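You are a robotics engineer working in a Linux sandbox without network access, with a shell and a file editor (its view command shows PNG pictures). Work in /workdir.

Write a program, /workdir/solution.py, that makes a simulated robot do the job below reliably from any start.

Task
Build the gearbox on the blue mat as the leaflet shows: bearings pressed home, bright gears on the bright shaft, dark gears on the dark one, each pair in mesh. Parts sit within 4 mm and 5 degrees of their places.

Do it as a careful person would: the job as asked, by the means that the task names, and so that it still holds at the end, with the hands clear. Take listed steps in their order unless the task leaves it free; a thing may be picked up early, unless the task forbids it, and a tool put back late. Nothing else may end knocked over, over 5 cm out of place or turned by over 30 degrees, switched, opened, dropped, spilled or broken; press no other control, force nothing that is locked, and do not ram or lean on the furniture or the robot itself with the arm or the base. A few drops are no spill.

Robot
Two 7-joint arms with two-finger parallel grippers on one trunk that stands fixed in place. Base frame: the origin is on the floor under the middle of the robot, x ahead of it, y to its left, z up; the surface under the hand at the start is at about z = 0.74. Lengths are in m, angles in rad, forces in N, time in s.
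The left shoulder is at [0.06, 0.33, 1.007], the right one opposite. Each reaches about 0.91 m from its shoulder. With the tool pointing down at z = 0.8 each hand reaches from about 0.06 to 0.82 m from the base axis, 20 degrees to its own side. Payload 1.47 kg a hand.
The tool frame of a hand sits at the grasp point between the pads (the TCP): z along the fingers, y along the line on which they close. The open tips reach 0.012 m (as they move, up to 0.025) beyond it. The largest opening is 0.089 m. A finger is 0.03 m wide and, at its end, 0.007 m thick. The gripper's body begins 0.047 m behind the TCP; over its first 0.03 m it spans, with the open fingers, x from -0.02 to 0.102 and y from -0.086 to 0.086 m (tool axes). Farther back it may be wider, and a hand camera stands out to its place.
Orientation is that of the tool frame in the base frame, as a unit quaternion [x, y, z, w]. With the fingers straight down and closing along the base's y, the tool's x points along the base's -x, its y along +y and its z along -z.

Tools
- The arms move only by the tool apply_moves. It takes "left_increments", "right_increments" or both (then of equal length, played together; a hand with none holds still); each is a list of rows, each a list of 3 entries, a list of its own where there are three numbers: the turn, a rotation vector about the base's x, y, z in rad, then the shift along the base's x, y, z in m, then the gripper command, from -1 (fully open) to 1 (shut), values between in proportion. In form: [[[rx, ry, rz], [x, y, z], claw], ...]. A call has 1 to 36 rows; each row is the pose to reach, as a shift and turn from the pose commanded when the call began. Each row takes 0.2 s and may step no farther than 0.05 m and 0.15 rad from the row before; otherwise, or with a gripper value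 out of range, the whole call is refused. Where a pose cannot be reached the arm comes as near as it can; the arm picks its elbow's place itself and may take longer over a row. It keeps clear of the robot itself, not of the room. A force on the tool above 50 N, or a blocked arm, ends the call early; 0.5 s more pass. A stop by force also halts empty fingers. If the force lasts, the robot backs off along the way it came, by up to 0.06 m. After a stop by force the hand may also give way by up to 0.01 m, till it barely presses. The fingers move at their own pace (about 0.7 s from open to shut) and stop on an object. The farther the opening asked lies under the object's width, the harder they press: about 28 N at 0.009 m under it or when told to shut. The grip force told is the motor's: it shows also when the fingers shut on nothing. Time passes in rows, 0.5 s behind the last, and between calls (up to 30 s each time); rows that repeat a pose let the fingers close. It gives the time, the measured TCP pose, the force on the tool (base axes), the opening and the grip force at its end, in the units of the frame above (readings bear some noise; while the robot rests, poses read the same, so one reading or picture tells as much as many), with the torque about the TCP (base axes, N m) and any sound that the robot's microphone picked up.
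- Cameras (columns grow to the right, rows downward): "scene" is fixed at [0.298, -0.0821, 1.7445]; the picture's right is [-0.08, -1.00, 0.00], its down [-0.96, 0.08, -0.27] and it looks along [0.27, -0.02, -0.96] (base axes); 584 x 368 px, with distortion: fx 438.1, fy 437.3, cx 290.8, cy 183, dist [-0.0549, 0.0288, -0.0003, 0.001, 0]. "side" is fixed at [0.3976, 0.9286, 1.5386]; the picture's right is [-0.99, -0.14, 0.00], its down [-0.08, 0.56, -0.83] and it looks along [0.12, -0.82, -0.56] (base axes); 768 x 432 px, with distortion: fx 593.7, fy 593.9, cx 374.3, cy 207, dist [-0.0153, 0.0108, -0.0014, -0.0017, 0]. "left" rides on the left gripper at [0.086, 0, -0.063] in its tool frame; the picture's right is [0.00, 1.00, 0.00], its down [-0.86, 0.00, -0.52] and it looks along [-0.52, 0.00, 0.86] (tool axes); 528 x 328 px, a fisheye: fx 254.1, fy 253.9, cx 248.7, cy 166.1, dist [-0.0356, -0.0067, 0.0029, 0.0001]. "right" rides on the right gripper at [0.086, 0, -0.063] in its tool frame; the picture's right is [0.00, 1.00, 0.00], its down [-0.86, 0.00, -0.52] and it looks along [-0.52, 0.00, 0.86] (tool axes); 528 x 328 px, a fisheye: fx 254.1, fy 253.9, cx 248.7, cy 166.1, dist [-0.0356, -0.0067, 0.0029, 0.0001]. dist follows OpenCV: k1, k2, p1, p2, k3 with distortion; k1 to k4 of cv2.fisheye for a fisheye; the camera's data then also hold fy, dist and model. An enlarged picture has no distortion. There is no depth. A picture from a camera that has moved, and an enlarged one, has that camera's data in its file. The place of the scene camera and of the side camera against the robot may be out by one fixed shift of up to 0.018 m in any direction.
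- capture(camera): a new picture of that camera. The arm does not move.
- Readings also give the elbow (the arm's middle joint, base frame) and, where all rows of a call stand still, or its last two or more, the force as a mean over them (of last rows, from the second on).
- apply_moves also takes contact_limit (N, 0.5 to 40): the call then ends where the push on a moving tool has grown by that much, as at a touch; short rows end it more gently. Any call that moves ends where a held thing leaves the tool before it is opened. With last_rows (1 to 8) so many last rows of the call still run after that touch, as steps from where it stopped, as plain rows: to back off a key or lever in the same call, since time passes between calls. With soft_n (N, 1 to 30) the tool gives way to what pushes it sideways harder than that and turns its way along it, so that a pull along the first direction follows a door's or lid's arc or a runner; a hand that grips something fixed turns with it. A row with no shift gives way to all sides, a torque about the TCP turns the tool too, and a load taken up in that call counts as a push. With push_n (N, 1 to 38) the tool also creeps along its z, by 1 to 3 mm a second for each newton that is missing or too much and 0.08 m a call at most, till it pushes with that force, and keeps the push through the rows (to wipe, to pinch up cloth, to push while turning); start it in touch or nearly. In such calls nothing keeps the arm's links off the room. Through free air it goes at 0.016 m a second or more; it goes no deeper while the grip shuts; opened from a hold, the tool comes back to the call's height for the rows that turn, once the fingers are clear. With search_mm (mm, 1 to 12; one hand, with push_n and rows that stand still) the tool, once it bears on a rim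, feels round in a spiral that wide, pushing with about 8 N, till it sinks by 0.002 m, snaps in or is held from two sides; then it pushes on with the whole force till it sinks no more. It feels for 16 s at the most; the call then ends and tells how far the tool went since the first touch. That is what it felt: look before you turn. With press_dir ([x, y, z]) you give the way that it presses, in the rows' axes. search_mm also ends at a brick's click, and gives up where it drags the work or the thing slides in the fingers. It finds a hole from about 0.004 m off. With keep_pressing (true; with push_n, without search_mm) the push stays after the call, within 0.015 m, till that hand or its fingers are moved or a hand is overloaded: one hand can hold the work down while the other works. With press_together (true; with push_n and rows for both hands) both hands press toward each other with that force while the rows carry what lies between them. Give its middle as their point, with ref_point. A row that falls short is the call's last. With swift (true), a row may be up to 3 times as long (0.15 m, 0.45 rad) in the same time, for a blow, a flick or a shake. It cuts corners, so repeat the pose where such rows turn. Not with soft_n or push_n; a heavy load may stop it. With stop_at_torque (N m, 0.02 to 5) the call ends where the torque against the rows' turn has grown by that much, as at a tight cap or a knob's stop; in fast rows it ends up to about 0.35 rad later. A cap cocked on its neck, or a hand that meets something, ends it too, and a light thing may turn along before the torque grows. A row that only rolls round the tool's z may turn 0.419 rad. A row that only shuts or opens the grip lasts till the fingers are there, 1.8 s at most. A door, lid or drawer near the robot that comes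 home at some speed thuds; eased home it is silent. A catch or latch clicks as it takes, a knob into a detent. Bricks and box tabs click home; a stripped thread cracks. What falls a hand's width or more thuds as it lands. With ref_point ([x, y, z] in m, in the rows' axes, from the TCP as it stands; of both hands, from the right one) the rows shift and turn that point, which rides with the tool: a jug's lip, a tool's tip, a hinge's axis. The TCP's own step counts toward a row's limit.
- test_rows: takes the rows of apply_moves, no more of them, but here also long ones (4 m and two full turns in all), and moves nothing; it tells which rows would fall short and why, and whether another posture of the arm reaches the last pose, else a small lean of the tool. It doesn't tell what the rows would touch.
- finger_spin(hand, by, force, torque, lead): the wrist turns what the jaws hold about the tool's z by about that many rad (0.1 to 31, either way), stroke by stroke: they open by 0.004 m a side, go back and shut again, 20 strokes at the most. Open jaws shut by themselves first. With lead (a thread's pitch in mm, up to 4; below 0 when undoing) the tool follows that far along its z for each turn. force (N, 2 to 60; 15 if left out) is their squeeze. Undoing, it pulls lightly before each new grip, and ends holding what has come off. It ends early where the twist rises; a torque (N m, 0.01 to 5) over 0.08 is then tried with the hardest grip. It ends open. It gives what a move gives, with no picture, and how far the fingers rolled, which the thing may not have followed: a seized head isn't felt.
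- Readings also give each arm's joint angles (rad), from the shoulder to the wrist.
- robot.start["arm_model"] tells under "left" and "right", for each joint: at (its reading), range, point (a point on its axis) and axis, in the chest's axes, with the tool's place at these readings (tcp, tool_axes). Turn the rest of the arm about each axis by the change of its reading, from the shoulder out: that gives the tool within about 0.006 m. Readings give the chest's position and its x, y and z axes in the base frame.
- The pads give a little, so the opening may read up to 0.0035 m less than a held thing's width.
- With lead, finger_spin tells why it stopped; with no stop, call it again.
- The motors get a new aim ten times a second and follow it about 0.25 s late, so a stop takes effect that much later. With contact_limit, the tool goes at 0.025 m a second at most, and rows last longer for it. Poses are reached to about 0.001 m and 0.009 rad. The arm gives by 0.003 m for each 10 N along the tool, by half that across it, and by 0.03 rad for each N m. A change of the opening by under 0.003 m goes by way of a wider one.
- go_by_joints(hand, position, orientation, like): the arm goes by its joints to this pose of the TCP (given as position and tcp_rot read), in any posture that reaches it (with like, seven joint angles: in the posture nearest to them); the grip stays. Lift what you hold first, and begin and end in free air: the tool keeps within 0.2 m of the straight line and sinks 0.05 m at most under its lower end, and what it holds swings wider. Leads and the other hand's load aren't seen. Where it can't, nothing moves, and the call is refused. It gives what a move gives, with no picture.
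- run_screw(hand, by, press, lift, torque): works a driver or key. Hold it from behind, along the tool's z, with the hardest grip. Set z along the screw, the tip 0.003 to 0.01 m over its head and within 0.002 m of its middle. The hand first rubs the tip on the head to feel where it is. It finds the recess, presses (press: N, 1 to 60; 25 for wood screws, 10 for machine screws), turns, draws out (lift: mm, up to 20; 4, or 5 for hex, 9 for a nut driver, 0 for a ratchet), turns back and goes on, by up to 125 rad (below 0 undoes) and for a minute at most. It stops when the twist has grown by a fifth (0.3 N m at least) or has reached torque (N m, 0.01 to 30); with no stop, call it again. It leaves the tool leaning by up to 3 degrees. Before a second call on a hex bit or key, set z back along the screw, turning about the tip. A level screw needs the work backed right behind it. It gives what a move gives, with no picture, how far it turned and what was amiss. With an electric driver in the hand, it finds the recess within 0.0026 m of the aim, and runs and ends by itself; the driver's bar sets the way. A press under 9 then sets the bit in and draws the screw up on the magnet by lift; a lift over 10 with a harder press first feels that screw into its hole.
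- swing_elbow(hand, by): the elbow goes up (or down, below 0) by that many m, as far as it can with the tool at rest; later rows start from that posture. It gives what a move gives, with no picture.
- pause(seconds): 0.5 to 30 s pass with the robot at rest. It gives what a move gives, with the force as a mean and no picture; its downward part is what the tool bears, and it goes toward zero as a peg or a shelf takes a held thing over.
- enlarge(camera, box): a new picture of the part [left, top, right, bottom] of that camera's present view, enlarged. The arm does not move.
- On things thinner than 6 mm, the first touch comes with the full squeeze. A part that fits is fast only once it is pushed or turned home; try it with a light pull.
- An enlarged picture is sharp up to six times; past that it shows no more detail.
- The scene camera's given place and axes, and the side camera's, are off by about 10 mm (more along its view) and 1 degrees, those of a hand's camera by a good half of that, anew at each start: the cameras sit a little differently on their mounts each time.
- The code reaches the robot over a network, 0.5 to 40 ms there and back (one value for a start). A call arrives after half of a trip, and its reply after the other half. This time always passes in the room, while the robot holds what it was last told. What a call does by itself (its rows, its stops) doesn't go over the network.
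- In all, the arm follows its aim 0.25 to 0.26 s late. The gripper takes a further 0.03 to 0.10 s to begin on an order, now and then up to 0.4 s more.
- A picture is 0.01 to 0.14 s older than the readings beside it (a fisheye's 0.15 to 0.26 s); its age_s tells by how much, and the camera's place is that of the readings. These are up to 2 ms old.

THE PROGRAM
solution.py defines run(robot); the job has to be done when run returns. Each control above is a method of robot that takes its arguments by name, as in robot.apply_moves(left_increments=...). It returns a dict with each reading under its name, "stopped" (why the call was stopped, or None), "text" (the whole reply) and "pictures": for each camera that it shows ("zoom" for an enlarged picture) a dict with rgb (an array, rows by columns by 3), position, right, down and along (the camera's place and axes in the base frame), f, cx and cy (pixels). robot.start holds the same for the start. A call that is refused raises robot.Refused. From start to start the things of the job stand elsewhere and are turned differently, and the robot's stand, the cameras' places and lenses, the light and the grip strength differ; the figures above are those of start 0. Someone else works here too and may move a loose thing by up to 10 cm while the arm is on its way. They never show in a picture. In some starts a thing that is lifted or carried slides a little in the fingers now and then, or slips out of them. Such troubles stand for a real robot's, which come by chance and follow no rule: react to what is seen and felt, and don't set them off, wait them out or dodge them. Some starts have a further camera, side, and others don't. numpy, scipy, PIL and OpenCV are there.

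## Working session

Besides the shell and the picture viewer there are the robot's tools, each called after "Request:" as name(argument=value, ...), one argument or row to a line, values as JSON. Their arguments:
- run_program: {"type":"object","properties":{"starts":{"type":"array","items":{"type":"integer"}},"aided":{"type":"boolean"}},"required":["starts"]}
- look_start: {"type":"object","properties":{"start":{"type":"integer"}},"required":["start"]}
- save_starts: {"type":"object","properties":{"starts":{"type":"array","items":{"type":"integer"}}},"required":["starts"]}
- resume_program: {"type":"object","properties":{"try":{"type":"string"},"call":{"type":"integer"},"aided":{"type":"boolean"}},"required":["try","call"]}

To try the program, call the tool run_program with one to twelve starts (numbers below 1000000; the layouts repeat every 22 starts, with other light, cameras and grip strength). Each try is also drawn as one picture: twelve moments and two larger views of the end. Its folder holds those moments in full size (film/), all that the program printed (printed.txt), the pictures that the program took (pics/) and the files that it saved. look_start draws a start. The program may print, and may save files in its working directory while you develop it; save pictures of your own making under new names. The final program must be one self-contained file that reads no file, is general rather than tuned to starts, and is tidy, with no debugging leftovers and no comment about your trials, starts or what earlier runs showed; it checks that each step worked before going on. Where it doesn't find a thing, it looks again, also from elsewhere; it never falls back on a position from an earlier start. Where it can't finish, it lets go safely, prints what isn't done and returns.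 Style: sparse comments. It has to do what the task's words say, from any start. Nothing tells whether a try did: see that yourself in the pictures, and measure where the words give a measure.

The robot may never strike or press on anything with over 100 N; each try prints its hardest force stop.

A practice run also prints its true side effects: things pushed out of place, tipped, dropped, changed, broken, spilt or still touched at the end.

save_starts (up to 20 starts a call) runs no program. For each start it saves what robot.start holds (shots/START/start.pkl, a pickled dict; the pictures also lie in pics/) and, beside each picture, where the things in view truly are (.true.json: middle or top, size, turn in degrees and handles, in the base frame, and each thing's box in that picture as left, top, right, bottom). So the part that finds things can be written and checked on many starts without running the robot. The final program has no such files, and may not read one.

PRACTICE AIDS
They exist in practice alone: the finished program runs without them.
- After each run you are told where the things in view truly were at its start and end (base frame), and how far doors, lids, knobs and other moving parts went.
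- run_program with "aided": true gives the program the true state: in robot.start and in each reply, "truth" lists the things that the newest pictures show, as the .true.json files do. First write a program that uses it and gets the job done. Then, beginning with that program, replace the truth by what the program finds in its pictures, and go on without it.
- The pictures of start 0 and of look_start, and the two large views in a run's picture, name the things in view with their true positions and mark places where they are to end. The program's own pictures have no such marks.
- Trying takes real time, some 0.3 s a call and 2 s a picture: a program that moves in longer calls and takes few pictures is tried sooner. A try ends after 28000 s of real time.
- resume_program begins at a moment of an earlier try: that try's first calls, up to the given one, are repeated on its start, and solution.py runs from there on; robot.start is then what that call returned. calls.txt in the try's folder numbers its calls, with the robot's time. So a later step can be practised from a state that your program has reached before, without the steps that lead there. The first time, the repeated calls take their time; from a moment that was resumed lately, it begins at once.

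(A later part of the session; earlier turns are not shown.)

```bash
cd /workdir && cat src/case.py src/parts.py src/bench.py
```

```text
# The case in mm: origin on the table under the bright shaft, the dark shaft toward -y.
RIM, FLOOR, UNDERSIDE = 54, 38, 17
BRIGHT_SEAT, DARK_SEAT, DRUM_HOLE, SPINDLE_HOLE = (0, 0), (0, -39.74), (50.1, -15.05), (27.4, -78.9)
DOWEL_HOLES = ((-41.08, 24.11), (55.2, -100.47))
BOLT_HOLES = ((33.03, 108.24), (-20.99, 108.22), (55.09, 66.21), (-43.06, 66.21), (66.15, 14.12), (78.22, -50.08),
              (12.06, -112.47), (-32.1, -82.28), (-51.21, -28.07))
RIM_HOLES = [(*hole, 5.05) for hole in DOWEL_HOLES] + [(*hole, 2.84) for hole in BOLT_HOLES]
CRANK = (5.9, 68.3)
CHAMBER = np.array([(*BRIGHT_SEAT, 26.5), (*DARK_SEAT, 42), (*SPINDLE_HOLE, 28), (*DRUM_HOLE, 23)])
CLAMPS = (72.6, -62.4)


class Frame:
    """Something that stands on the table; pose is its x, y, z and yaw. Its own places are in mm."""

    def __init__(self, pose):
        self.pose = np.array(pose)
        self.turn = turn_of(self.pose[3] * UP)

    def spot(self, place, height=0):
        return self.pose[:3] + self.turn @ [*place, height] * MM

    def lay(self, points, tangents):
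        return self.pose[:3] + points @ self.turn.T * MM, tangents @ self.turn.T

    def local(self, points):
        return np.moveaxis((points - self.pose[:3]) @ self.turn / MM, -1, 0)


def rim_holes():
    return [circle(np.array([x, y, RIM]), radius, 24) for x, y, radius in RIM_HOLES]


def chamber_corners(grown=0.0):
    outward = heading(around(360))
    widest = CHAMBER[(outward[:, :2] @ CHAMBER[:, :2].T + CHAMBER[:, 2]).argmax(1)]
    return widest[:, :2] + (widest[:, 2:] + grown) * outward[:, :2]


def rim_outline():
    corners = np.concatenate([chamber_corners(), chamber_corners()[:1]])
    length = np.concatenate([[0], np.cumsum(norm(np.diff(corners, axis=0)))])
    stops = np.linspace(0, length[-1], 160, endpoint=False)
    wall = np.stack([*(np.interp(stops, length, column) for column in corners.T), np.full(160, RIM)], 1)
    crank = circle(np.array([*CRANK, RIM]), 38.7, 100)
    return joined([(wall, unit(np.roll(wall, -1, 0) - np.roll(wall, 1, 0))), crank, *rim_holes()])


class CaseShape:
    """Distances in plan (mm) to the case's walls, its body, the clamps' bolts and their bars."""
    HALF, STEP = 190, 0.5

    def __init__(self):
        x, y, _ = np.moveaxis(square_grid(0, self.HALF, self.STEP), -1, 0)

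        def disc(place, radius):
            return np.hypot(x - place[0], y - place[1]) < radius

        def inside(corners):
            cells = np.round((corners[:, ::-1] + self.HALF) / self.STEP * 16).astype(np.int32)
            return cv2.fillPoly(np.zeros(x.shape, np.uint8), [cells], 1, shift=4) > 0

        body = inside(chamber_corners(6.5)) | disc(CRANK, 45.3) | ((abs(x - 5.7) < 30.5) & (abs(y - 100) < 18.5))
        body |= np.any([disc(hole, 7.3) for hole in BOLT_HOLES] + [disc(hole, 10.4) for hole in DOWEL_HOLES], 0)
        body = self.signed(self.signed(body) < 10) < -10
        bars = np.any([(abs(x - 10) < 84) & (abs(y - at) < 17.5) for at in CLAMPS], 0)
        bolts = np.any([disc((end, at), 9.5) for at in CLAMPS for end in (-62, 85.5)], 0)
        layers = body & ~inside(chamber_corners()) & ~disc(CRANK, 38.7), body, bolts, bars
        self.distances = np.dstack([self.signed(layer) for layer in layers]).astype(np.float32)
        self.tops, self.bottoms = np.array([RIM, FLOOR, 27, UNDERSIDE]), np.array([UNDERSIDE, UNDERSIDE, 0, -9])

    def signed(self, mask):
        return (ndimage.distance_transform_edt(~mask) - ndimage.distance_transform_edt(mask) + mask - 0.5) * self.STEP

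    def at(self, x, y):
        last = len(self.distances) - 1
        return self.distances[tuple(np.clip(np.round((v + self.HALF) / self.STEP), 0, last).astype(int) for v in (x, y))]


def locate(pictures, outline, middle, span, step, yaws):
    """The best fit of an outline (mm, on few levels) within span of middle: its score and frame."""
    points, tangents = outline
    cells, best = square_grid(middle[:3], span, step), (-1, None)
    fields = {level: cv2.GaussianBlur(sum(each.plan_edges(cells + level * MM * UP) for each in pictures), (0, 0), 1.0)
              for level in set(points[:, 2])}
    for yaw in yaws:
        turn, score = turn_of(yaw * UP), 0
        for level, field in fields.items():
            on = points[:, 2] == level
            score = score + match(field, points[on] @ turn.T * MM, tangents[on] @ turn.T, step) * on.mean()
        cell = np.unravel_index(score.argmax(), score.shape)
        if score[cell] > best[0]:
            best = score[cell], Frame([*cells[cell], yaw])
    return best


def settle(pictures, outline, frame, reaches):
    """The frame moved and turned on the table till its outline lies on the pictures' edges."""
    def moved(change):
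        return Frame(frame.pose + np.insert(change, 2, 0))

    return moved(fit_edges(pictures, lambda change, _: moved(change).lay(*outline), np.zeros(3), np.array([0.02, 0.02, 0.1]), reaches))


def hole_pixel(picture, points, tangents):
    shifts = square_grid(0, 0.004, 0.0004).reshape(-1, 1, 3)
    guess = shifts[picture.edge_support(points + shifts, tangents).mean(1).argmax(), 0]
    outward = unit(points - points.mean(0))
    x, y, _ = fit_edges([picture], lambda v, _: (points + v * [1, 1, 0] + v[2] * outward, tangents), guess, np.full(3, 0.003), (3, 2))
    pixel = picture.project(points.mean(0) + [x, y, 0])
    return pixel if picture.shows(pixel, 16) else pixel * np.nan


def calibrate(pictures, case):
    """Fits a hand camera's mount to pictures of the rim's holes. Gives the case, and how many holes fit in each."""
    camera, poses = pictures[0].camera, [(picture.place, picture.axes) for picture in pictures]
    guess = np.concatenate([np.zeros(6), case.pose, np.zeros(6 * len(pictures))])
    spread = np.array([0.006] * 3 + [0.012] * 3 + [0.02, 0.02, 0.001, 0.1] + ([0.0003] * 3 + [0.001] * 3) * len(pictures))
    centres = np.array([(x, y, RIM) for x, y, _ in RIM_HOLES])
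    sights = []
    for picture in pictures:
        seen = locate([picture], rim_outline(), case.pose, 0.16, 0.001, case.pose[3] + np.arange(-0.07, 0.08, 0.02))[1]
        sights.append([hole_pixel(picture, *seen.lay(*hole)) for hole in rim_holes()])

    def gaps(values):
        camera.mount = values[:6]
        for picture, (place, axes), error in zip(pictures, poses, values[10:].reshape(-1, 6)):
            picture.place, picture.axes = place + error[:3], axes @ turn_of(error[3:])
        points = Frame(values[6:10]).lay(centres, centres)[0]
        return np.array([picture.project(points) for picture in pictures]) - sights

    def misfit(values, scale):
        return np.concatenate([softened(np.nan_to_num(gaps(values)).ravel() / scale), (values - guess) / spread])

    values = guess
    for scale in (20, 2, 0.25):
        values = least_squares(misfit, values, x_scale=spread, args=[scale]).x
    case = Frame(values[6:10])
    floor = case.lay(*circle(np.array([35, -48, FLOOR]), 12))[0]
    camera.grey = np.median(np.concatenate([each.sample(each.smooth, each.project(floor)) for each in pictures]), 0)
    return case, (norm(gaps(values)) < 0.7).sum(1)
@dataclass(frozen=True)
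class Kind:
    """A turned part, in mm."""
    name: str
    stack: tuple  # (radius, top) of its cylinders from the foot up
    marks: tuple  # (radius, height) of its round edges, the one to look for first
    colour: str
    paint: tuple  # (radius, height) of circles of that colour; a third one lies just outside it
    holds: tuple  # (radius, height of the finger tips) of the ways to hold it, the best first
    teeth: int = 0
    details: tuple = ()  # more edges, seen only from close by

    @property
    def height(self):
        return self.stack[-1][1]

    @property
    def radius(self):
        return max(self.stack)[0]

    @property
    def slender(self):
        return self.height > 1.9 * self.radius

    @property
    def long(self):
        """The others are alike at both ends."""
        return self.height > 40

    @property
    def lying_tilt(self):
        return math.pi / 2 + (2.5 / (self.height - 23) if (9, 23) in self.stack else 0)

    def cylinders(self):
        return [(radius, low, top) for (radius, top), low in zip(self.stack, [0] + [top for _, top in self.stack])]

    def ride(self, tilt):
        """The height of its centre when it touches a table at that tilt."""
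        return max(radius * math.sin(tilt) + (self.height / 2 - end) * math.cos(tilt) for radius, *ends in self.cylinders() for end in ends) * MM


def band(inner, outer, level):
    return (0.7 * inner + 0.3 * outer, level), (0.3 * inner + 0.7 * outer, level), (outer + 1.4, level)


def gear(name, teeth, colour, hub, ring):
    tip = 0.9 * teeth + 1.8
    return Kind(name, ((hub, 2), (tip, 10), (hub, 12)), ((ring, 10.1), (hub, 10.1), (6.8, 11.5)), colour,
                band(hub, ring, 10.1), ((tip - 0.2, 2.5), (tip - 0.2, 4), (tip - 0.2, 5.5)), teeth)


def shaft(name, stub, length, colour):
    return Kind(name, ((6, stub), (9, 23), (6.5, length)), ((4.6, length), (6.5, length - 2.3), (9, 23), (9, stub), (5.2, 0.5)), colour,
                ((2.5, length),), ((6.5, length - 24), (6.5, length - 14)))


BEARING = Kind("bearing", ((14, 10),), ((11.75, 9.3), (8.1, 9.6), (13.8, 9.7), (6.1, 9.4)), "seal", band(8.2, 11.75, 9.3), ((14, 4.5), (14, 5.5)))
COLLAR = Kind("collar", ((11, 9),), ((11, 8.3), (6.6, 8.3)), "gold", band(6.6, 11, 9), ((11, 2.5), (11, 4.5)), details=((10.35, 9), (7.3, 9)))
DOWEL = Kind("dowel", ((5, 20),), ((5, 19.15), (3.15, 19.15), (5, 0.6)), "steel", ((4.1, 19.7),), ((5, 11), (5, 14)),
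             details=((4.3, 20), (3.85, 20)))
DRUM = Kind("shift drum", ((6, 16), (16, 70), (7, 84)), ((16, 69.3), (6.2, 84), (16, 16.7), (5.6, 0.3)), "steel", ((3, 84), (13.5, 70)),
            ((16, 51), (16, 60), (7, 73)), details=((15.3, 70), (7, 83.2)))
BRIGHT_SHAFT, DARK_SHAFT = shaft("bright shaft", 20, 102, "steel"), shaft("dark shaft", 20, 92, "dark")
SPINDLE = shaft("spindle", 16, 62, "gold")
PINION = replace(gear("kick pinion", 22, "gold", 9.9, 15.4), paint=band(6.6, 9.4, 12))
BRIGHT_GEARS = (replace(gear("bright red gear", 13, "seal", 9, 9), marks=((8.85, 12), (7.35, 12), (6.6, 11.3)), paint=band(7.35, 8.85, 12)),
                gear("bright yellow gear", 17, "gold", 9.3, 12.8), gear("bright green gear", 20, "green", 9.3, 14.75),
                gear("bright blue gear", 23, "blue", 10.4, 15.8))
DARK_GEARS = (gear("dark red gear", 31, "red", 14.4, 20), gear("dark yellow gear", 27, "gold", 12.4, 18),
              gear("dark green gear", 24, "green", 10.9, 16.45), gear("dark blue gear", 21, "blue", 9.3, 14.9))
SIGHT_STEP = math.radians(5)
KIT = [BEARING, COLLAR, DOWEL] * 2 + [DRUM, BRIGHT_SHAFT, DARK_SHAFT, SPINDLE, PINION, *BRIGHT_GEARS, *DARK_GEARS]


def slab_gap(*beyond):
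    """Distance to a solid, from how far a point lies beyond each of its square-set faces."""
    return np.sqrt(sum(np.maximum(v, 0) ** 2 for v in beyond)) + np.minimum(functools.reduce(np.maximum, beyond), 0)


@dataclass(eq=False)
class Part:
    kind: Kind
    foot: np.ndarray
    axis: np.ndarray
    sights: tuple = ()

    @property
    def score(self):
        return np.mean([score for score, _ in self.sights])

    @property
    def sure(self):
        enough = 1 if not self.kind.slender and self.score > 0.45 else 2
        return len(self.sights) >= enough and self.score > 0.33

    @property
    def upright(self):
        return self.axis[2] > 0.8

    @property
    def centre(self):
        return self.at(self.kind.height / 2)

    def at(self, height):
        return self.foot + height * MM * self.axis

    def moved(self, shift, turn=(0, 0, 0)):
        axis = turn_of(turn) @ self.axis
        return replace(self, foot=self.centre + shift - axis * self.kind.height / 2 * MM, axis=axis)

    def carried(self, position, rotation):
        return Part(self.kind, position + rotation @ self.foot, rotation @ self.axis)

    def relative(self, position, rotation):
        return Part(self.kind, (self.foot - position) @ rotation, self.axis @ rotation)

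    def gap(self, points):
        offset = (points - self.foot) / MM
        along = offset @ self.axis
        out = np.sqrt(np.maximum((offset ** 2).sum(-1) - along ** 2, 0))
        gaps = [slab_gap(out - radius, abs(along - (low + top) / 2) - (top - low) / 2) for radius, low, top in self.kind.cylinders()]
        return np.min(gaps, 0) * MM

    def ring(self, radius, height, count=32):
        axes, (points, tangents) = frame_of(self.axis).T, circle(height * UP, radius, count)
        return self.foot + points @ axes * MM, tangents @ axes

    def balls(self):
        if not self.kind.slender:
            rim = self.ring(self.kind.radius - 5, self.kind.height / 2, 12)[0]
            return np.column_stack([rim, np.full(12, self.kind.height / 2 * MM)])
        return np.array([(*self.at(height), radius * MM) for radius, low, top in self.kind.cylinders()
                         for height in np.arange(low + min(radius, (top - low) / 2), top, radius)])

    def flipped(self):
        return replace(self, foot=self.at(self.kind.height), axis=-self.axis)

    def skin(self):
        return np.concatenate([self.ring(radius, height, 16)[0] for radius, low, top in self.kind.cylinders()
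                               for height in np.linspace(low, top, 2 + int(top - low) // 8)])

    def outline(self, eye, close=False):
        """Its edges' points, tangents and sides as in edge_pattern; also for a batch of poses."""
        points, tangents, sides = edge_pattern(self.kind, close)
        across = unit(np.cross(self.axis, eye - self.centre + 1e-6))
        axes = np.stack(np.broadcast_arrays(np.cross(across, self.axis), across, self.axis), -2)
        points = self.foot[..., None, :] + points @ axes * MM
        angles = np.arccos(np.clip((unit(eye - points) * self.axis[..., None, :]).sum(-1), -1, 1))
        return points, tangents @ axes, sides[np.round(angles / SIGHT_STEP).astype(int), np.arange(sides.shape[1])]


@functools.lru_cache(maxsize=None)
def edge_pattern(kind, close):
    """A kind's edges, x toward the eye; and at each angle of sight the side (0 to 3) of its image that each bounds, -1 if hidden."""
    marks = [(*mark, 0) for mark in kind.marks] + [(*mark, 0 if close else 0.77) for mark in kind.details]
    marks += [(radius, kind.height - height, 0.77) for radius, height, _ in marks if not kind.long]
    pieces = [(*circle(height * UP, radius), np.full(32, least)) for radius, height, least in marks]
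    for (radius, low, top), side in itertools.product(kind.cylinders(), (-1, 1)):
        count = int(top - low) // (2 if kind.long else 1)
        least = np.resize([0.1, 0.6, 0.35, 0.85] if kind.slender else [0.77], count)
        pieces.append((*segment([0, side * radius, low], [0, side * radius, top], count), least))
    points, tangents, least = joined(pieces)
    sides, solid, offsets = [], Part(kind, np.zeros(3), UP), points - kind.height / 2 * UP
    for angle in np.arange(0, math.pi + SIGHT_STEP / 2, SIGHT_STEP):
        sight, upward = np.array([math.sin(angle), 0, math.cos(angle)]), np.array([-math.cos(angle), 0, math.sin(angle)])
        shown = solid.gap((points[:, None] + np.arange(2, 90, 3)[:, None] * sight) * MM).min(1) > -0.0004
        shown &= (math.sin(min(angle, math.pi / 2)) >= least) & ((abs(tangents @ sight) < 0.78) | (tangents[:, 2] > 0.5))
        sides.append(np.where(shown, np.where(abs(tangents @ upward) > abs(tangents[:, 1]), offsets[:, 1] > 0, 2 + (offsets @ upward > 0)), -1))
    return points, tangents, np.array(sides)
MAT_HALF, MAT_FROM_CASE = (260, 375), (106, -5.5)
LEAFLET_HALF, LEAFLET_TOP, LEAFLET_FROM_CASE = 210, (148, 257), (173, 1.5)
RACK_HALF, RACK_STEPS = 95, ((-40, 0, 10), (0, 43, 25))
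RACK_HOLES = [(21.5, y, 25, 6.5) for y in (-70.5, -20.5, 24.5, 70)] + [(-22.5, y, 10, 5.7) for y in (-0.5, 48.5)]
RAY_STOPS = np.concatenate([np.arange(2, 130, 4), np.arange(130, 260, 15)]) * MM


def mat_outline():
    return polygon([(a * MAT_HALF[0], b * MAT_HALF[1], 0) for a, b in ((-1, -1), (-1, 1), (1, 1), (1, -1))], 10)


def leaflet_outline():
    back, top = LEAFLET_TOP
    return polygon([(0, -LEAFLET_HALF, 3), (0, LEAFLET_HALF, 3), (back, LEAFLET_HALF, top), (back, -LEAFLET_HALF, top)], 6)


def rack_outline():
    steps = [polygon([(near, -RACK_HALF, top), (near, RACK_HALF, top), (far, RACK_HALF, top), (far, -RACK_HALF, top)], 4)
             for near, far, top in RACK_STEPS]
    return joined(steps + [circle(np.array(hole[:3]), hole[3], 16) for hole in RACK_HOLES])


class Bench:
    """What stands on the table, as far as it is known."""

    def __init__(self):
        self.shape = CaseShape()
        self.case = self.mat = self.leaflet = self.rack = None
        self.loose, self.fitted = [], []
        self.surveyed = False

    def set_case(self, case):
        self.case = case
        self.mat, self.leaflet = (Frame([*case.spot(place), case.pose[3]]) for place in (MAT_FROM_CASE, LEAFLET_FROM_CASE))

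    def room_gap(self, points, board=500):
        x, y, z = self.mat.local(points)
        left = MAT_HALF[1] + 15 - y
        gaps = [z, MAT_HALF[0] + 13 - x, y + MAT_HALF[1] + 13, slab_gap(left, -MAT_HALF[0] - x, z - 110), slab_gap(left + 15, 40 - x, z - 280)]
        x, y, z = self.leaflet.local(points)
        back, top = LEAFLET_TOP
        face = (z * back - (x + 3) * top) / math.hypot(back, top)
        return np.min([*gaps, slab_gap(np.max([face, -face - board, z - top - 5], 0), abs(y) - LEAFLET_HALF - 2)], 0) * MM

    def fixture_gap(self, points):
        x, y, z = self.case.local(points)
        gaps = slab_gap(self.shape.at(x, y), np.maximum(z[..., None] - self.shape.tops, self.shape.bottoms - z[..., None])).min(-1)
        if self.rack:
            x, y, z = self.rack.local(points)
            for near, far, top in RACK_STEPS:
                gaps = np.minimum(gaps, slab_gap(np.maximum(near - x, x - far), abs(y) - RACK_HALF, z - top))
        return gaps * MM

    def solid_gap(self, points, without=None, board=10):
        """Distance from each point to the nearest known thing, exact up to 0.06; board is the leaflet's thickness."""
        gaps = np.minimum(self.room_gap(points, board), 0.12)
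        low = points[..., 2] < TABLE + 0.2
        near = points[low]
        if len(near):
            least, (first, last) = self.fixture_gap(near), (near.min(0), near.max(0))
            for part in self.loose + self.fitted:
                if part is not without and norm(part.centre - np.clip(part.centre, first, last)) < 0.12:
                    close = abs(near - part.centre).max(1) < 0.12
                    least[close] = np.minimum(least[close], part.gap(near[close]))
            gaps[low] = np.minimum(gaps[low], least)
        return gaps

    def gap(self, points, without=None):
        """As solid_gap, but keeping out from behind the leaflet, and high over what has not been looked at."""
        x, y, z = np.moveaxis(points, -1, 0)
        if self.case is None:
            return np.min([z - TABLE - 0.12, y + 0.47, np.maximum(0.73 - x, z - TABLE - 0.28)], 0)
        return np.minimum(self.solid_gap(points, without, 500), 0.12 if self.surveyed else z - TABLE - 0.11)

    def hidden(self, points, eye, without=None):
        rays = points[..., None, :] + unit(eye - points)[..., None, :] * RAY_STOPS[:, None]
        return (self.solid_gap(rays, without) < -0.0004).any(-1)

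    def support(self, points):
        """Height (mm) of the level that a loose part would stand on at each place; nan where none could."""
        x, y, _ = self.case.local(points)
        inside = self.shape.at(x, y) < -2
        height = np.where(inside[..., :3].any(-1), np.nan, inside[..., 3] * UNDERSIDE)
        if self.rack:
            x, y, _ = self.rack.local(points)
            for near, _, top in RACK_STEPS:
                height[(near + 3 < x) & (x < RACK_STEPS[1][1] - 3) & (abs(y) < RACK_HALF - 3)] = top
        height[self.room_gap(points * [1, 1, 0] + (TABLE + 0.008) * UP) < 0] = np.nan
        return height

    def rack_places(self, kind):
        return [Part(kind, self.rack.spot((x, y), top - 20), UP) for x, y, top, _ in RACK_HOLES if top > 20 and self.rack]

    def skyline(self, point):
        """The top of what stands in the case, for a point in it; else of the table."""
        if self.shape.at(*self.case.local(point)[:2])[1] > 0:
            return self.case.pose[2]
        return max([self.case.spot((0, 0), RIM)[2]] + [part.at(part.kind.height)[2] for part in self.fitted])

    def free_spot(self, kind):
        """Where to stand a part down, in easy reach of both arms."""
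        if kind in (BRIGHT_SHAFT, DARK_SHAFT):
            return max(self.rack_places(kind), key=lambda place: min([norm(place.foot - part.foot) for part in self.loose] + [0.09]))
        middle = self.case.spot((-115, 60))
        cells = square_grid(middle, 0.16, 0.01).reshape(-1, 3)
        cells = cells[(self.mat.local(cells)[0] > -MAT_HALF[0] - 50) & (self.support(cells) == 0)]
        room = np.min([self.fixture_gap(cells + 0.008 * UP)] + [part.gap(cells + 0.008 * UP) for part in self.loose], 0)
        return Part(kind, cells[(np.minimum(room - kind.radius * MM, 0.04) - 0.08 * norm(cells - middle)).argmax()], UP)
```

```bash
cd /workdir && cat src/sight.py src/arm.py
```

```text
PLAN_STEP = 0.0008
LEAST_TINTS = {"red": (0.07, -0.033, -0.037), "seal": (0.036, -0.016, -0.02), "gold": (0.036, 0.014, -0.05),
               "green": (-0.04, 0.05, -0.01), "blue": (-0.06, -0.012, 0.072)}


def ways(shifts=(), turns=()):
    """The freedoms of a fit: shifts and turns, each as large as is to be expected."""
    return np.array([(*shift, 0, 0, 0) for shift in shifts] + [(0, 0, 0, *turn) for turn in turns])


def ways_on_table(part):
    return ways(0.003 * np.eye(3)[:2], [] if part.upright else [0.06 * UP])


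def ways_in_space(part):
    return ways(0.004 * np.eye(3), 0.1 * frame_of(part.axis).T[:2])


def peaks(score, count):
    cells = np.argwhere((score == cv2.dilate(score, np.ones((9, 9)))) & (score > 0.15))
    return sorted(map(tuple, cells), key=lambda cell: -score[cell])[:count]


def ramp(value, low, high):
    return float(np.clip((value - low) / (high - low), 0, 1))


def colour_match(colour, samples):
    levels, tints = samples[:2].mean(1), samples / (samples.sum(1, keepdims=True) + 1e-6) - 1 / 3
    if colour not in LEAST_TINTS:
        shade = ramp(levels.min(), 0.62, 0.8) if colour == "steel" else ramp(levels[0], 0.82, 0.7) * ramp(levels[0], 0.25, 0.35)
        return shade * ramp(norm(tints).max(), 0.05, 0.03)
    least = np.array(LEAST_TINTS[colour])
    amounts = tints @ least / (least @ least)
    ends = ramp(amounts[2] / max(amounts[:2].min(), 1e-6), 1, 0.7) if len(amounts) > 2 else ramp(levels[0], 0.45, 0.6)
    return ramp(amounts[:2].min(), 0.4, 0.9) * ramp(unit(tints[:2].mean(0)) @ unit(least), 0.86, 0.95) * ends


def tooth_match(part, picture):
    teeth = part.kind.teeth
    colours = picture.sample(picture.smooth, picture.project(part.ring(0.9 * teeth, 9.5, 8 * teeth)[0]))
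    power = (abs(np.fft.rfft(colours, axis=0) / len(colours)) ** 2).sum(1)
    return min(1.0, 0.4 + 1.2 * math.sqrt(power[teeth] / (power[8:teeth + 8].sum() + 0.005)))


def paint_match(part, picture):
    """From 0 to 1: how well the colour of the face or the flank is the kind's."""
    kind, sight = part.kind, unit(picture.eye - part.centre)
    if not kind.long and sight @ part.axis < 0:
        part = part.flipped()
    matches = []
    if sight @ part.axis > 0.4:
        matches.append(colour_match(kind.colour, np.array([picture.colour(part.ring(*ring)[0]) for ring in kind.paint])))
    if kind is DARK_SHAFT or (not part.upright and (kind.slender or kind is COLLAR)):
        line, across = segment(part.at(0.3 * kind.height), part.at(0.8 * kind.height), 20)[0], unit(np.cross(part.axis, sight))
        for side in (-0.6, 0, 0.6) if kind.colour == "steel" else (0,):
            out = kind.holds[0][0] * MM * (side * across + math.sqrt(1 - side ** 2) * np.cross(across, part.axis))
            matches.append(colour_match(kind.colour, picture.colour(line + out)[None]))
    return max(matches, default=0.6)


def seen_outline(bench, part, picture, known=None, close=False):
    """The part's edges that the picture shows; None if too few."""
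    points, tangents, sides = part.outline(picture.eye, close)
    shown = (sides >= 0) & picture.shows(picture.project(points)) & picture.past_fingers(points)
    if not shown.any() or (part.upright and not picture.shows(picture.project(part.at(part.kind.height)))):
        return None
    shown[shown] = ~bench.hidden(points[shown], picture.eye, known)
    return (points[shown], tangents[shown], sides[shown]) if shown.sum() > (0.55 if part.upright else 0.35) * (sides >= 0).sum() else None


def fit_shape(bench, part, pictures, freedoms, known=None, span=0.0, close=False):
    """The part moved till its edges lie on those of the pictures, with a score from 0 to 1 for each that shows it; or None."""
    seen = {picture: seen_outline(bench, part, picture, known, close) for picture in pictures}
    pictures = [picture for picture in pictures if seen[picture] is not None]
    if not pictures:
        return None
    centre, start = part.centre, np.zeros(6)

    def outline(amounts, picture):
        change, (points, tangents, _) = start + amounts @ freedoms, seen[picture]
        turn = turn_of(change[3:])
        return centre + change[:3] + (points - centre) @ turn.T, tangents @ turn.T

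    if span:
        shifts = square_grid(0, span, 0.0008).reshape(-1, 3)[:, :2] @ unit(freedoms[:2, :3])
        points, tangents, _ = seen[pictures[0]]
        start[:3] = shifts[pictures[0].edge_support(points[::2] + shifts[:, None], tangents[::2], 0.0009).mean(1).argmax()]
    scale = pictures[0].focus[0] / norm(pictures[0].eye - centre)
    widths = (0.001, 0.0006) if len(freedoms) < 3 else (0.002, 0.0012, 0.0007)
    amounts = fit_edges(pictures, outline, np.zeros(len(freedoms)), np.ones(len(freedoms)), [max(1.5, width * scale) for width in widths + (0.0003,) * close])
    sights = []
    for picture in pictures:
        support, sides = picture.edge_support(*outline(amounts, picture), 0.0007), seen[picture][2]
        weakest = min([support[sides == side].mean() for side in range(4) if (sides == side).sum() > 5] + [1])
        sights.append((max(support.mean() if part.upright else (support.mean() + weakest) / 2, 0), picture.eye))
    change = start + amounts @ freedoms
    return replace(part.moved(change[:3], change[3:]), sights=tuple(sights))


def sighted(bench, part, pictures, freedoms, known=None, span=0.0):
    """As fit_shape, the scores also weighed by colour and teeth."""
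    part = fit_shape(bench, part, pictures, freedoms, known, span)
    if part is not None:
        showing = [picture for picture in pictures if any(np.array_equal(picture.eye, eye) for _, eye in part.sights)]
        paint = np.mean([paint_match(part, each) * (tooth_match(part, each) if part.kind.teeth and part.upright else 1) for each in showing])
        part.sights = tuple((score * paint, eye) for score, eye in part.sights)
    return part


def fair_sight(part, picture):
    sight = picture.eye - part.centre
    return norm(sight) < 0.52 and unit(sight)[2] > 0.6


def clashes(part, other):
    balls = part.balls()
    return (other.gap(balls[:, :3]) - balls[:, 3]).min() < -0.003


# ---- parts that stand on the table

def standing_guesses(bench, picture, kinds):
    middle = at_height(picture.middle(), bench.case.pose[2])
    cells = square_grid(middle, min(0.2, 0.7 * norm(middle - picture.eye) * picture.size[0] / picture.focus[0]), PLAN_STEP)
    support = cv2.resize(bench.support(cells[1::3, 1::3]), cells.shape[:2], interpolation=cv2.INTER_NEAREST)
    feet, fields, guesses = cells + np.nan_to_num(support)[..., None] * MM * UP, {}, []
    for kind in kinds:
        if kind in (BRIGHT_SHAFT, DARK_SHAFT, SPINDLE):
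            guesses += bench.rack_places(kind)
        if kind in (BRIGHT_SHAFT, DARK_SHAFT):
            continue
        level = kind.marks[0][1]
        if round(level / 3) not in fields:
            fields[round(level / 3)] = picture.plan_edges(feet + level * MM * UP)
        rings = joined([circle(0, radius * MM, 64) for radius, height in kind.marks if abs(height - level) < 2])
        score = match(fields[round(level / 3)], *rings, PLAN_STEP) * np.isfinite(support)
        guesses += [Part(kind, feet[cell].copy(), UP) for cell in peaks(score, 16 if kind.slender else 4)]
    return guesses


def recheck(bench, picture):
    """Corrects the known loose parts by a picture, and forgets those that it shows are not there."""
    for part in sorted(bench.loose, key=lambda each: each.score):
        found = sighted(bench, part, [picture], ways_on_table(part), part, 0.004) if fair_sight(part, picture) else None
        if found is None:
            continue
        if found.score < (0.15 if part.sure else 0.24):
            bench.loose.remove(part)
            continue
        if norm(picture.eye - part.centre) < 1.2 * min(norm(eye - part.centre) for _, eye in part.sights) + 0.05:
            part.foot, part.axis = found.foot, found.axis
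        part.sights += found.sights


def discover(bench, picture, kinds):
    """Adds the standing parts that a picture shows, in place of weaker ones at the same spot."""
    found = []
    for guess in standing_guesses(bench, picture, kinds):
        rivals = [part for part in bench.loose if clashes(guess, part)]
        if any(part.score > 0.6 or part.kind == guess.kind for part in rivals):
            continue
        if fair_sight(guess, picture) and paint_match(guess, picture) > 0.15:
            found.append(sighted(bench, guess, [picture], ways_on_table(guess), next(iter(rivals), None), 0.007 * guess.kind.long))
    for part in sorted((each for each in found if each and each.score > 0.33), key=lambda each: -each.score):
        rivals = [other for other in bench.loose if clashes(part, other)]
        if all(part.score > other.score + 0.1 * other.sure for other in rivals) and not any(clashes(part, other) for other in bench.fitted):
            if rivals or seen_outline(bench, part, picture) is not None:
                bench.loose = [other for other in bench.loose if other not in rivals] + [part]


# ---- parts that lie anyhow

def aspects(kind):
    """Axes, in a camera's frame, for all the ways that a kind can look."""
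    reach, axes = max(kind.height / 2, kind.radius), []
    for tilt in (0.6, 0.9, 1.15, 1.57) if kind.slender else (0.2, 0.55, 0.8, 1.0, 1.2, 1.45):
        count = min(math.ceil(2 * reach * math.sin(tilt)), 72 if kind.slender else 20)
        axes += list(heading(around(count)) * math.sin(tilt) - math.cos(tilt) * UP)
    return np.array(axes)


def in_sight(bench, guess, picture, known=None):
    near = guess.centre + 0.015 * unit(picture.eye - guess.centre)
    return fair_sight(guess, picture) and picture.shows(picture.project(near), 10) and not bench.hidden(near[None], picture.eye, known)[0]


def fallen_guesses(bench, picture, kind, count=6):
    """Poses in which the picture may show the part; their depth and their slope toward the eye are rough."""
    middle, axes, stride = picture.middle() - picture.eye, aspects(kind), 3 if kind.long else 2
    view, pixel = frame_of(unit(middle)), 0.0007 / norm(middle)
    angles = square_grid(0, math.atan(0.55 * picture.size[0] / picture.focus[0]), pixel)
    rays = (angles * np.sinc(norm(angles) / math.pi)[..., None] + np.cos(norm(angles))[..., None] * UP) @ view.T
    field, pad = picture.plan_edges(picture.eye + rays, True), 130
    maps = [np.maximum(field @ way - 0.6 * norm(field), 0) for way in doubled(heading(around(12) / 2)).astype(np.float32)]
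    maps = np.array([cv2.GaussianBlur(cv2.dilate(each, np.ones((3, 3))), (0, 0), 0.5 * stride) for each in maps]) / 0.4
    maps = np.pad(maps - 0.8 * cv2.GaussianBlur(maps.mean(0), (0, 0), 4), ((0, 0), (pad, pad), (pad, pad)))
    points, tangents, sides = (values[:, ::2] for values in Part(kind, -axes * kind.height / 2 * MM, axes).outline(-0.3 * UP))
    channels = np.round(np.arctan2(-tangents[..., 1], tangents[..., 0]) / math.pi * 12).astype(int) % 12
    busy = cv2.GaussianBlur(norm(field), (0, 0), kind.radius)[::stride, ::stride] > 0.03
    found = []
    for distance in norm(middle) * 0.93 ** np.arange(-3, 7):
        centres, likely = picture.eye + distance * rays[::stride, ::stride], busy.copy()
        likely[busy] = abs(bench.solid_gap(centres[busy]) - 0.01) < 0.019
        cells = np.ravel_multi_index(stride * np.argwhere(likely).T + pad, maps.shape[1:])
        offsets = np.clip(np.round(points[..., :2] / distance / pixel).astype(int), -pad, pad) @ [maps.shape[2], 1] + channels * maps[0].size
        scores = []
        for offset, side in zip(offsets, sides):
            members = (side[side >= 0, None] == np.unique(side[side >= 0])).astype(np.float32)
            means = maps.ravel()[cells[:, None] + offset[side >= 0]] @ (members / members.sum(0))
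            scores.append(0.75 * means.mean(1) + 0.25 * means.min(1))
        best, which = np.zeros(busy.shape), np.zeros(busy.shape, int)
        best[likely], which[likely] = np.max(scores, 0), np.argmax(scores, 0)
        for cell in peaks(best, 2 * count):
            axis = view @ frame_of(unit(centres[cell] - picture.eye) @ view) @ axes[which[cell]]
            guess = Part(kind, centres[cell] - axis * kind.height / 2 * MM, axis)
            if in_sight(bench, guess, picture):
                found.append((best[cell] * (0.3 + paint_match(guess, picture)), guess))
    guesses = []
    for _, guess in sorted(found, key=lambda each: -each[0]):
        if all(norm(unit(guess.centre - picture.eye) - unit(other.centre - picture.eye)) > 0.025 for other in guesses):
            guesses.append(guess)
    return guesses[:count]


def best_pose(part, pictures, changes):
    """Of these changes (shift, turn) to a part's pose, the one whose edges the pictures bear out best."""
    moved, total = part.moved(changes[:, :3], changes[:, 3:]), 0
    for picture in pictures:
        points, tangents, sides = (values[:, ::3] for values in moved.outline(picture.eye))
        shown = (sides >= 0) & picture.shows(picture.project(points)) & picture.past_fingers(points)
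        total = total + (picture.edge_support(points, tangents, crisp=True) * shown).sum(1) / (shown.sum(1) + 8)
    return replace(moved, foot=moved.foot[total.argmax()], axis=moved.axis[total.argmax()])


def lattice(*spans):
    """All sums of one step out of each span; a span is a change and the multiples of it."""
    return sum(np.multiply.outer(steps, change) for (change, _), steps in zip(spans, np.meshgrid(*(span[1] for span in spans)))).reshape(-1, 6)


def free_fit(bench, guess, pictures, known):
    kind, ray = guess.kind, unit(guess.centre - pictures[0].eye)
    depth, slope = ways([ray], [unit(np.cross(guess.axis, ray))])
    part = best_pose(guess, pictures, lattice((depth, np.arange(-0.03, 0.031, 0.003)), (slope, np.arange(-1.7, 1.71, 0.1 if kind.long else 0.2))))
    scatter = np.random.default_rng(0).normal(size=(250, 5)) * [1, 1, 1, *[1 if kind.long else 2.5] * 2]
    scatter[0] = 0
    for size in (0.5, 0.35, 0.2):
        part = best_pose(part, pictures, size * scatter @ ways_in_space(part))
        if kind.long:
            part = best_pose(part, pictures, lattice((ways([part.axis])[0], np.arange(-0.024, 0.025, 0.0008))))
    part = fit_shape(bench, part if kind.long or part.axis[2] > 0 else part.flipped(), pictures, ways_in_space(part), known)
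    return part and sighted(bench, part, pictures, ways_in_space(part), known)


def level_fits(bench, part, pictures, known):
    """The part standing or lying on the level that it is nearest to."""
    tilt = 0 if part.upright else part.kind.lying_tilt
    axis = math.sin(tilt) * unit(part.axis * [1, 1, 0]) + math.cos(tilt) * UP
    for level in {0, np.nan_to_num(bench.support(part.centre[None])[0])}:
        centre = at_height(part.centre, bench.case.pose[2] + level * MM + part.kind.ride(tilt))
        if abs(centre[2] - part.centre[2]) < 0.006:
            guess = Part(part.kind, centre - axis * part.kind.height / 2 * MM, axis)
            yield sighted(bench, guess, pictures, ways_on_table(guess), known, 0.003)


def placed_in_space(bench, guess, pictures, known=None):
    """A rough guess fitted to all the pictures that show it; None unless it rests on something."""
    pictures = [each for each in pictures if in_sight(bench, guess, each, known)][:4]
    if len(pictures) < 2:
        return None
    fits = [free_fit(bench, start, pictures, known) for start in (guess, guess.flipped())[:1 + guess.kind.long]]
    free = max(filter(None, fits), key=lambda fit: fit.score, default=None)
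    if free is None:
        return None
    fits = [(0.05 + fit.score, fit) for fit in level_fits(bench, free, pictures, known) if fit] + [(free.score, free)]
    fits = [(score, fit) for score, fit in fits if abs(bench.solid_gap(fit.skin(), known).min()) < 0.005]
    return max(fits, key=lambda each: each[0])[1] if fits else None
FULL_OPENING = 0.0888


def tip_length(opening):
    return np.interp(opening, [0, 0.015, 0.03, 0.045, 0.06, 0.075, 0.0888],
                     [0.0244, 0.0252, 0.0251, 0.0236, 0.0212, 0.0173, 0.0123])


@functools.lru_cache(maxsize=256)
def hand_balls(opening):
    """The hand as balls (x, y, z, radius) in the tool frame."""
    gap, tip = opening / 2 / MM, tip_length(opening) / MM
    knuckle = np.interp(2 * gap, [0, 22, 45, 89], [52, 62, 71, 86])
    balls = []
    for y in (gap + 0.5, gap + 7):
        balls += [(x, y, tip, 0) for x in np.linspace(-13, 13, 7)]
        balls += [(x, y, tip - up, 0) for x in (-15, 15) for up in (2, 8, 16, 28, 40)]
    balls += [(x, gap + 12, tip - up, 0) for x in (-10, -3.5, 3.5, 10) for up in (8, 22)]
    balls += [(x, gap + 8 + s * (knuckle - gap - 18), -18 - s * 34, 10) for x in (-4, 4) for s in (0, 0.35, 0.7, 1)]
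    balls += [(x, y, -53, 6) for x in (-15, -5, 5, 15) for y in (5, 15, 25, 36, 47)]
    balls += [(0, y, z, r) for y in (10, 32) for z, r in ((-78, 27), (-105, 31), (-132, 36))]
    balls += [(x, -y, z, r) for x, y, z, r in balls]
    balls += [(-38, 0, -92, 23), (-38, 0, -112, 23), (90, 0, -68, 20), (72, 0, -82, 11), (54, 0, -96, 11)]
    return np.array(balls) * MM


def placed(balls, positions, rotations):
    return positions[..., None, :] + balls[:, :3] @ np.swapaxes(rotations, -1, -2)


class Arm:
    """Moves one arm by dead reckoning from the commanded pose, and takes its pictures."""

    def __init__(self, robot, side, bench):
        start = robot.start
        self.robot, self.side, self.bench = robot, side, bench
        self.kinematics = Kinematics(start["arm_model"][side], np.array(start["chest position"]), np.array(start["chest axes"]))
        self.camera = Camera()
        self.lens = start["pictures"][side]
        self.reply, self.heard = start, []
        self.opening = FULL_OPENING
        self.held, self.width = None, 0.0
        self.other = None
        self.calibrated = self.parked = False
        self.bias, self.skew = np.zeros(3), np.eye(3)
        self.moved_at = 0.0
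        self.adopt_reading()

    def read(self, name):
        return np.array(self.reply[f"{self.side}_{name}"])

    def pose(self):
        """The commanded pose, corrected by the last picture's own pose."""
        return self.position + self.bias, self.skew @ self.rotation

    def load(self):
        return self.held.carried(*self.pose())

    def adopt_reading(self):
        self.position, self.rotation = self.read("position"), Rotation.from_quat(self.read("tcp_rot")).as_matrix()

    def act(self, control, **arguments):
        self.reply = control(**arguments)
        self.moved_at, self.parked = time.process_time(), False
        self.heard += [line for line in self.reply["text"].splitlines() if line.startswith("heard")]
        if self.reply["stopped"]:
            self.adopt_reading()
        return self.reply["stopped"]

    def send(self, poses, **options):
        claw = float(np.clip(1 - 2 * self.opening / FULL_OPENING, -1, 1))
        rows = [[list(map(float, turn)), list(map(float, shift)), claw] for turn, shift in poses]
        self.position, self.rotation = self.position + poses[-1][1], turn_of(poses[-1][0]) @ self.rotation
        return self.act(self.robot.apply_moves, **{f"{self.side}_increments": rows}, **options)

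    def slide(self, *legs, **options):
        """Runs along legs, each a shift or a (shift, row length); gives why it was stopped, if so."""
        stops = [np.zeros(3)]
        for leg in legs:
            shift, step = leg if isinstance(leg, tuple) else (leg, 0.03)
            stops += list(np.linspace(stops[-1], stops[-1] + shift, max(1, math.ceil(norm(shift) / step)) + 1)[1:])
        return self.send([(np.zeros(3), stop) for stop in stops[1:]], **options)

    def set_opening(self, opening):
        if abs(opening - self.opening) > 1e-4:
            self.opening = opening
            self.slide(np.zeros(3))

    def balls(self):
        hand = hand_balls(round(max(self.opening, float(self.read("grip_width"))), 3))
        return hand if self.held is None else np.concatenate([hand, self.held.balls()])

    def body(self, joints, hand):
        positions, rotations, links = self.kinematics.forward(joints)
        return np.concatenate([links, placed(hand, positions, rotations)], 1), np.concatenate([LINK_RADII, hand[:, 3]])

    def link_clearance(self, joints):
        return (self.bench.gap(self.kinematics.forward(joints)[2]) - LINK_RADII).min(1)

    def postures(self, position, rotation, near=None, pull=0.15):
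        """Joint angles for a pose that keep the links clear, the plainest first, and their costs."""
        joints, swings = self.kinematics.postures(position, rotation)
        if not len(joints):
            return joints, swings
        clearance = self.link_clearance(joints)
        cost = abs(swings) + 0.3 * abs(joints[:, 2]) + 25 * np.maximum(0.04 - clearance, 0) + np.maximum(abs(joints[:, 0]) - 1.7, 0)
        if near is not None:
            cost = cost + pull * abs(joints - near).sum(1)
        order = [index for index in np.argsort(cost) if clearance[index] > 0.012]
        return joints[order], cost[order]

    def stroke(self, position, rotation, rise):
        """A posture at a pose from which the tool can go straight up by rise, and its cost; or None."""
        low, costs = self.postures(position, rotation)
        high = self.postures(position + rise * UP, rotation)[0] if len(low) else ()
        for joints, cost in zip(low, costs):
            if len(high) and abs(high - joints).max(1).min() < 0.15 + 4 * rise:
                return joints, cost
        return None

    def path_is_clear(self, begin, end, hand, other):
        share = np.linspace(0, 1, 8 + int(abs(end - begin).max() * 10))[:, None]
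        joints = begin + share * (end - begin)
        path = self.kinematics.forward(joints)[0]
        if norm(path - path[0] - share * (path[-1] - path[0])).max() > 0.16 or path[:, 2].min() < path[[0, -1], 2].min() - 0.03:
            return False
        centres, radii = self.body(joints, hand)
        gaps = self.bench.gap(centres) - radii
        large = radii > 0.009
        apart = (norm(centres[:, large, None] - other[0]) - other[1]).min(2) - radii[large]
        return all((gap.min(0) > np.minimum(margin, np.minimum(gap[0], gap[-1]) - 0.003)).all()
                   for gap, margin in ((gaps, 0.012), (apart, 0.05))) and apart[-1].min() > 0.02 and gaps[-1].min() > 0

    def route(self, position, rotation, like=None):
        """Postures to pass through on the way to a pose, or None."""
        here, hand = self.read("joint angles"), self.balls()
        centres, radii = self.other.body(self.other.read("joint angles")[None], self.other.balls())
        other = centres[0, radii > 0.009], radii[radii > 0.009]
        goals = (self.postures(position, rotation, here) if like is None else self.postures(position, rotation, like, 3))[0][:3]
        for goal in goals[:2]:
            if self.path_is_clear(here, goal, hand, other):
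                return [goal]
        shoulder = self.kinematics.points[0]
        detours = (0, 0.06), (0.05, 0.08), (0.03, 0.15), (0.15, 0.1), (0.25, 0.15)
        for shares, (pull, rise), goal in itertools.product(([0.5], [0], [1], [0, 1], [0, 0.5, 1]), detours, goals[:2]):
            route = [here]
            for share in shares:
                joints = here + share * (goal - here)
                via, turned = (value[0] for value in self.kinematics.forward(joints[None])[:2])
                inward = at_height(shoulder, via[2]) - via + [0, 0.3 if self.side == "right" else 0, 0]
                route += list(self.postures(via + pull * unit(inward) + rise * UP, turned, joints, 1)[0][:1])
            route.append(goal)
            if len(route) > 2 and all(self.path_is_clear(a, b, hand, other) for a, b in zip(route, route[1:])):
                return route[1:]
        return None

    def go(self, joints, pose=None, halvings=3):
        position, rotation = pose or (value[0] for value in self.kinematics.forward(joints[None])[:2])
        try:
            stopped = self.act(self.robot.go_by_joints, hand=self.side, position=position.tolist(),
                               orientation=Rotation.from_matrix(rotation).as_quat().tolist(), like=joints.tolist())
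        except self.robot.Refused as refusal:
            trace("refused", halvings, self.read("joint angles"), joints, refusal)
            if not halvings:
                raise Trouble(f"the {self.side} arm found no way") from refusal
            self.go((self.read("joint angles") + joints) / 2, None, halvings - 1)
            self.go(joints, (position, rotation), halvings - 1)
            return
        if stopped:
            raise Trouble(f"the {self.side} arm was stopped on its way: {stopped}")
        self.position, self.rotation = position, rotation

    def follow(self, route, position, rotation):
        for joints in route[:-1]:
            self.go(joints)
        self.go(route[-1], (position, rotation))

    def travel(self, position, rotation, like=None):
        route = self.route(position, rotation, like)
        if route is None:
            raise Trouble(f"no clear way for the {self.side} arm")
        self.follow(route, position, rotation)

    def picture(self, target=None, radius=None):
        """The whole view, or the part of it within radius of target, enlarged."""
        time.sleep(max(0.0, 0.3 - (time.process_time() - self.moved_at)))
        self.moved_at = -math.inf
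        if target is None:
            data = self.robot.capture(camera=self.side)["pictures"][self.side]
        else:
            right, down, along = CAMERA_AXES @ self.rotation.T
            lens = Picture(dict(self.lens, position=self.position + self.rotation @ CAMERA_PLACE, right=right, down=down, along=along), self.camera)
            half = np.clip(lens.focus[0] * math.atan(radius / norm(target - lens.eye)), 24, lens.size.min() / 2)
            middle = np.clip(lens.project(target), half, lens.size - half)
            data = self.robot.enlarge(camera=self.side, box=np.round([*(middle - half), *(middle + half)]).tolist())["pictures"]["zoom"]
        picture = Picture(data, self.camera, float(self.read("grip_width")))
        position, rotation = picture.tool()
        self.bias, self.skew = position - self.position, rotation @ self.rotation.T
        return picture

    def view(self, target, radius, distance, unlike=(), without=None, pitches=(0.0, -0.25, 0.25, 0.5)):
        """Takes the camera to a clear sight of target, away from the eyes in unlike; None if it can't."""
        hand, yaws = self.balls(), around(16) + 0.2
        rotations = np.concatenate([hand_rotation(yaws, pitch) for pitch in pitches])
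        rays = rotations @ [-0.276, 0, 0.961]
        eyes = target - distance * rays
        positions = eyes - rotations @ CAMERA_PLACE
        costs = 3 * (1 + rays[:, 2]) + norm(positions - self.position) + 0.1 * norm(rotations[..., 0] - self.rotation[:, 0])
        costs += sum(1.5 * np.exp(-(norm(unit(target - other) - rays) / 0.4) ** 2) for other in unlike)
        costs += 3 * self.bench.hidden(target + 0.007 * heading(around(4))[:, None], eyes, without).mean(0)
        clear = (self.bench.gap(placed(hand, positions, rotations)) - hand[:, 3]).min(1) > 0.02
        options = []
        for index in np.argsort(costs):
            if clear[index] and len(options) < 8:
                options += [(costs[index] + 0.5 * cost, index) for cost in self.postures(positions[index], rotations[index])[1][:1]]
        for _, index in sorted(options)[:4]:
            route = self.route(positions[index], rotations[index])
            if route:
                self.follow(route, positions[index], rotations[index])
                return self.picture(target, radius)
        return None
```

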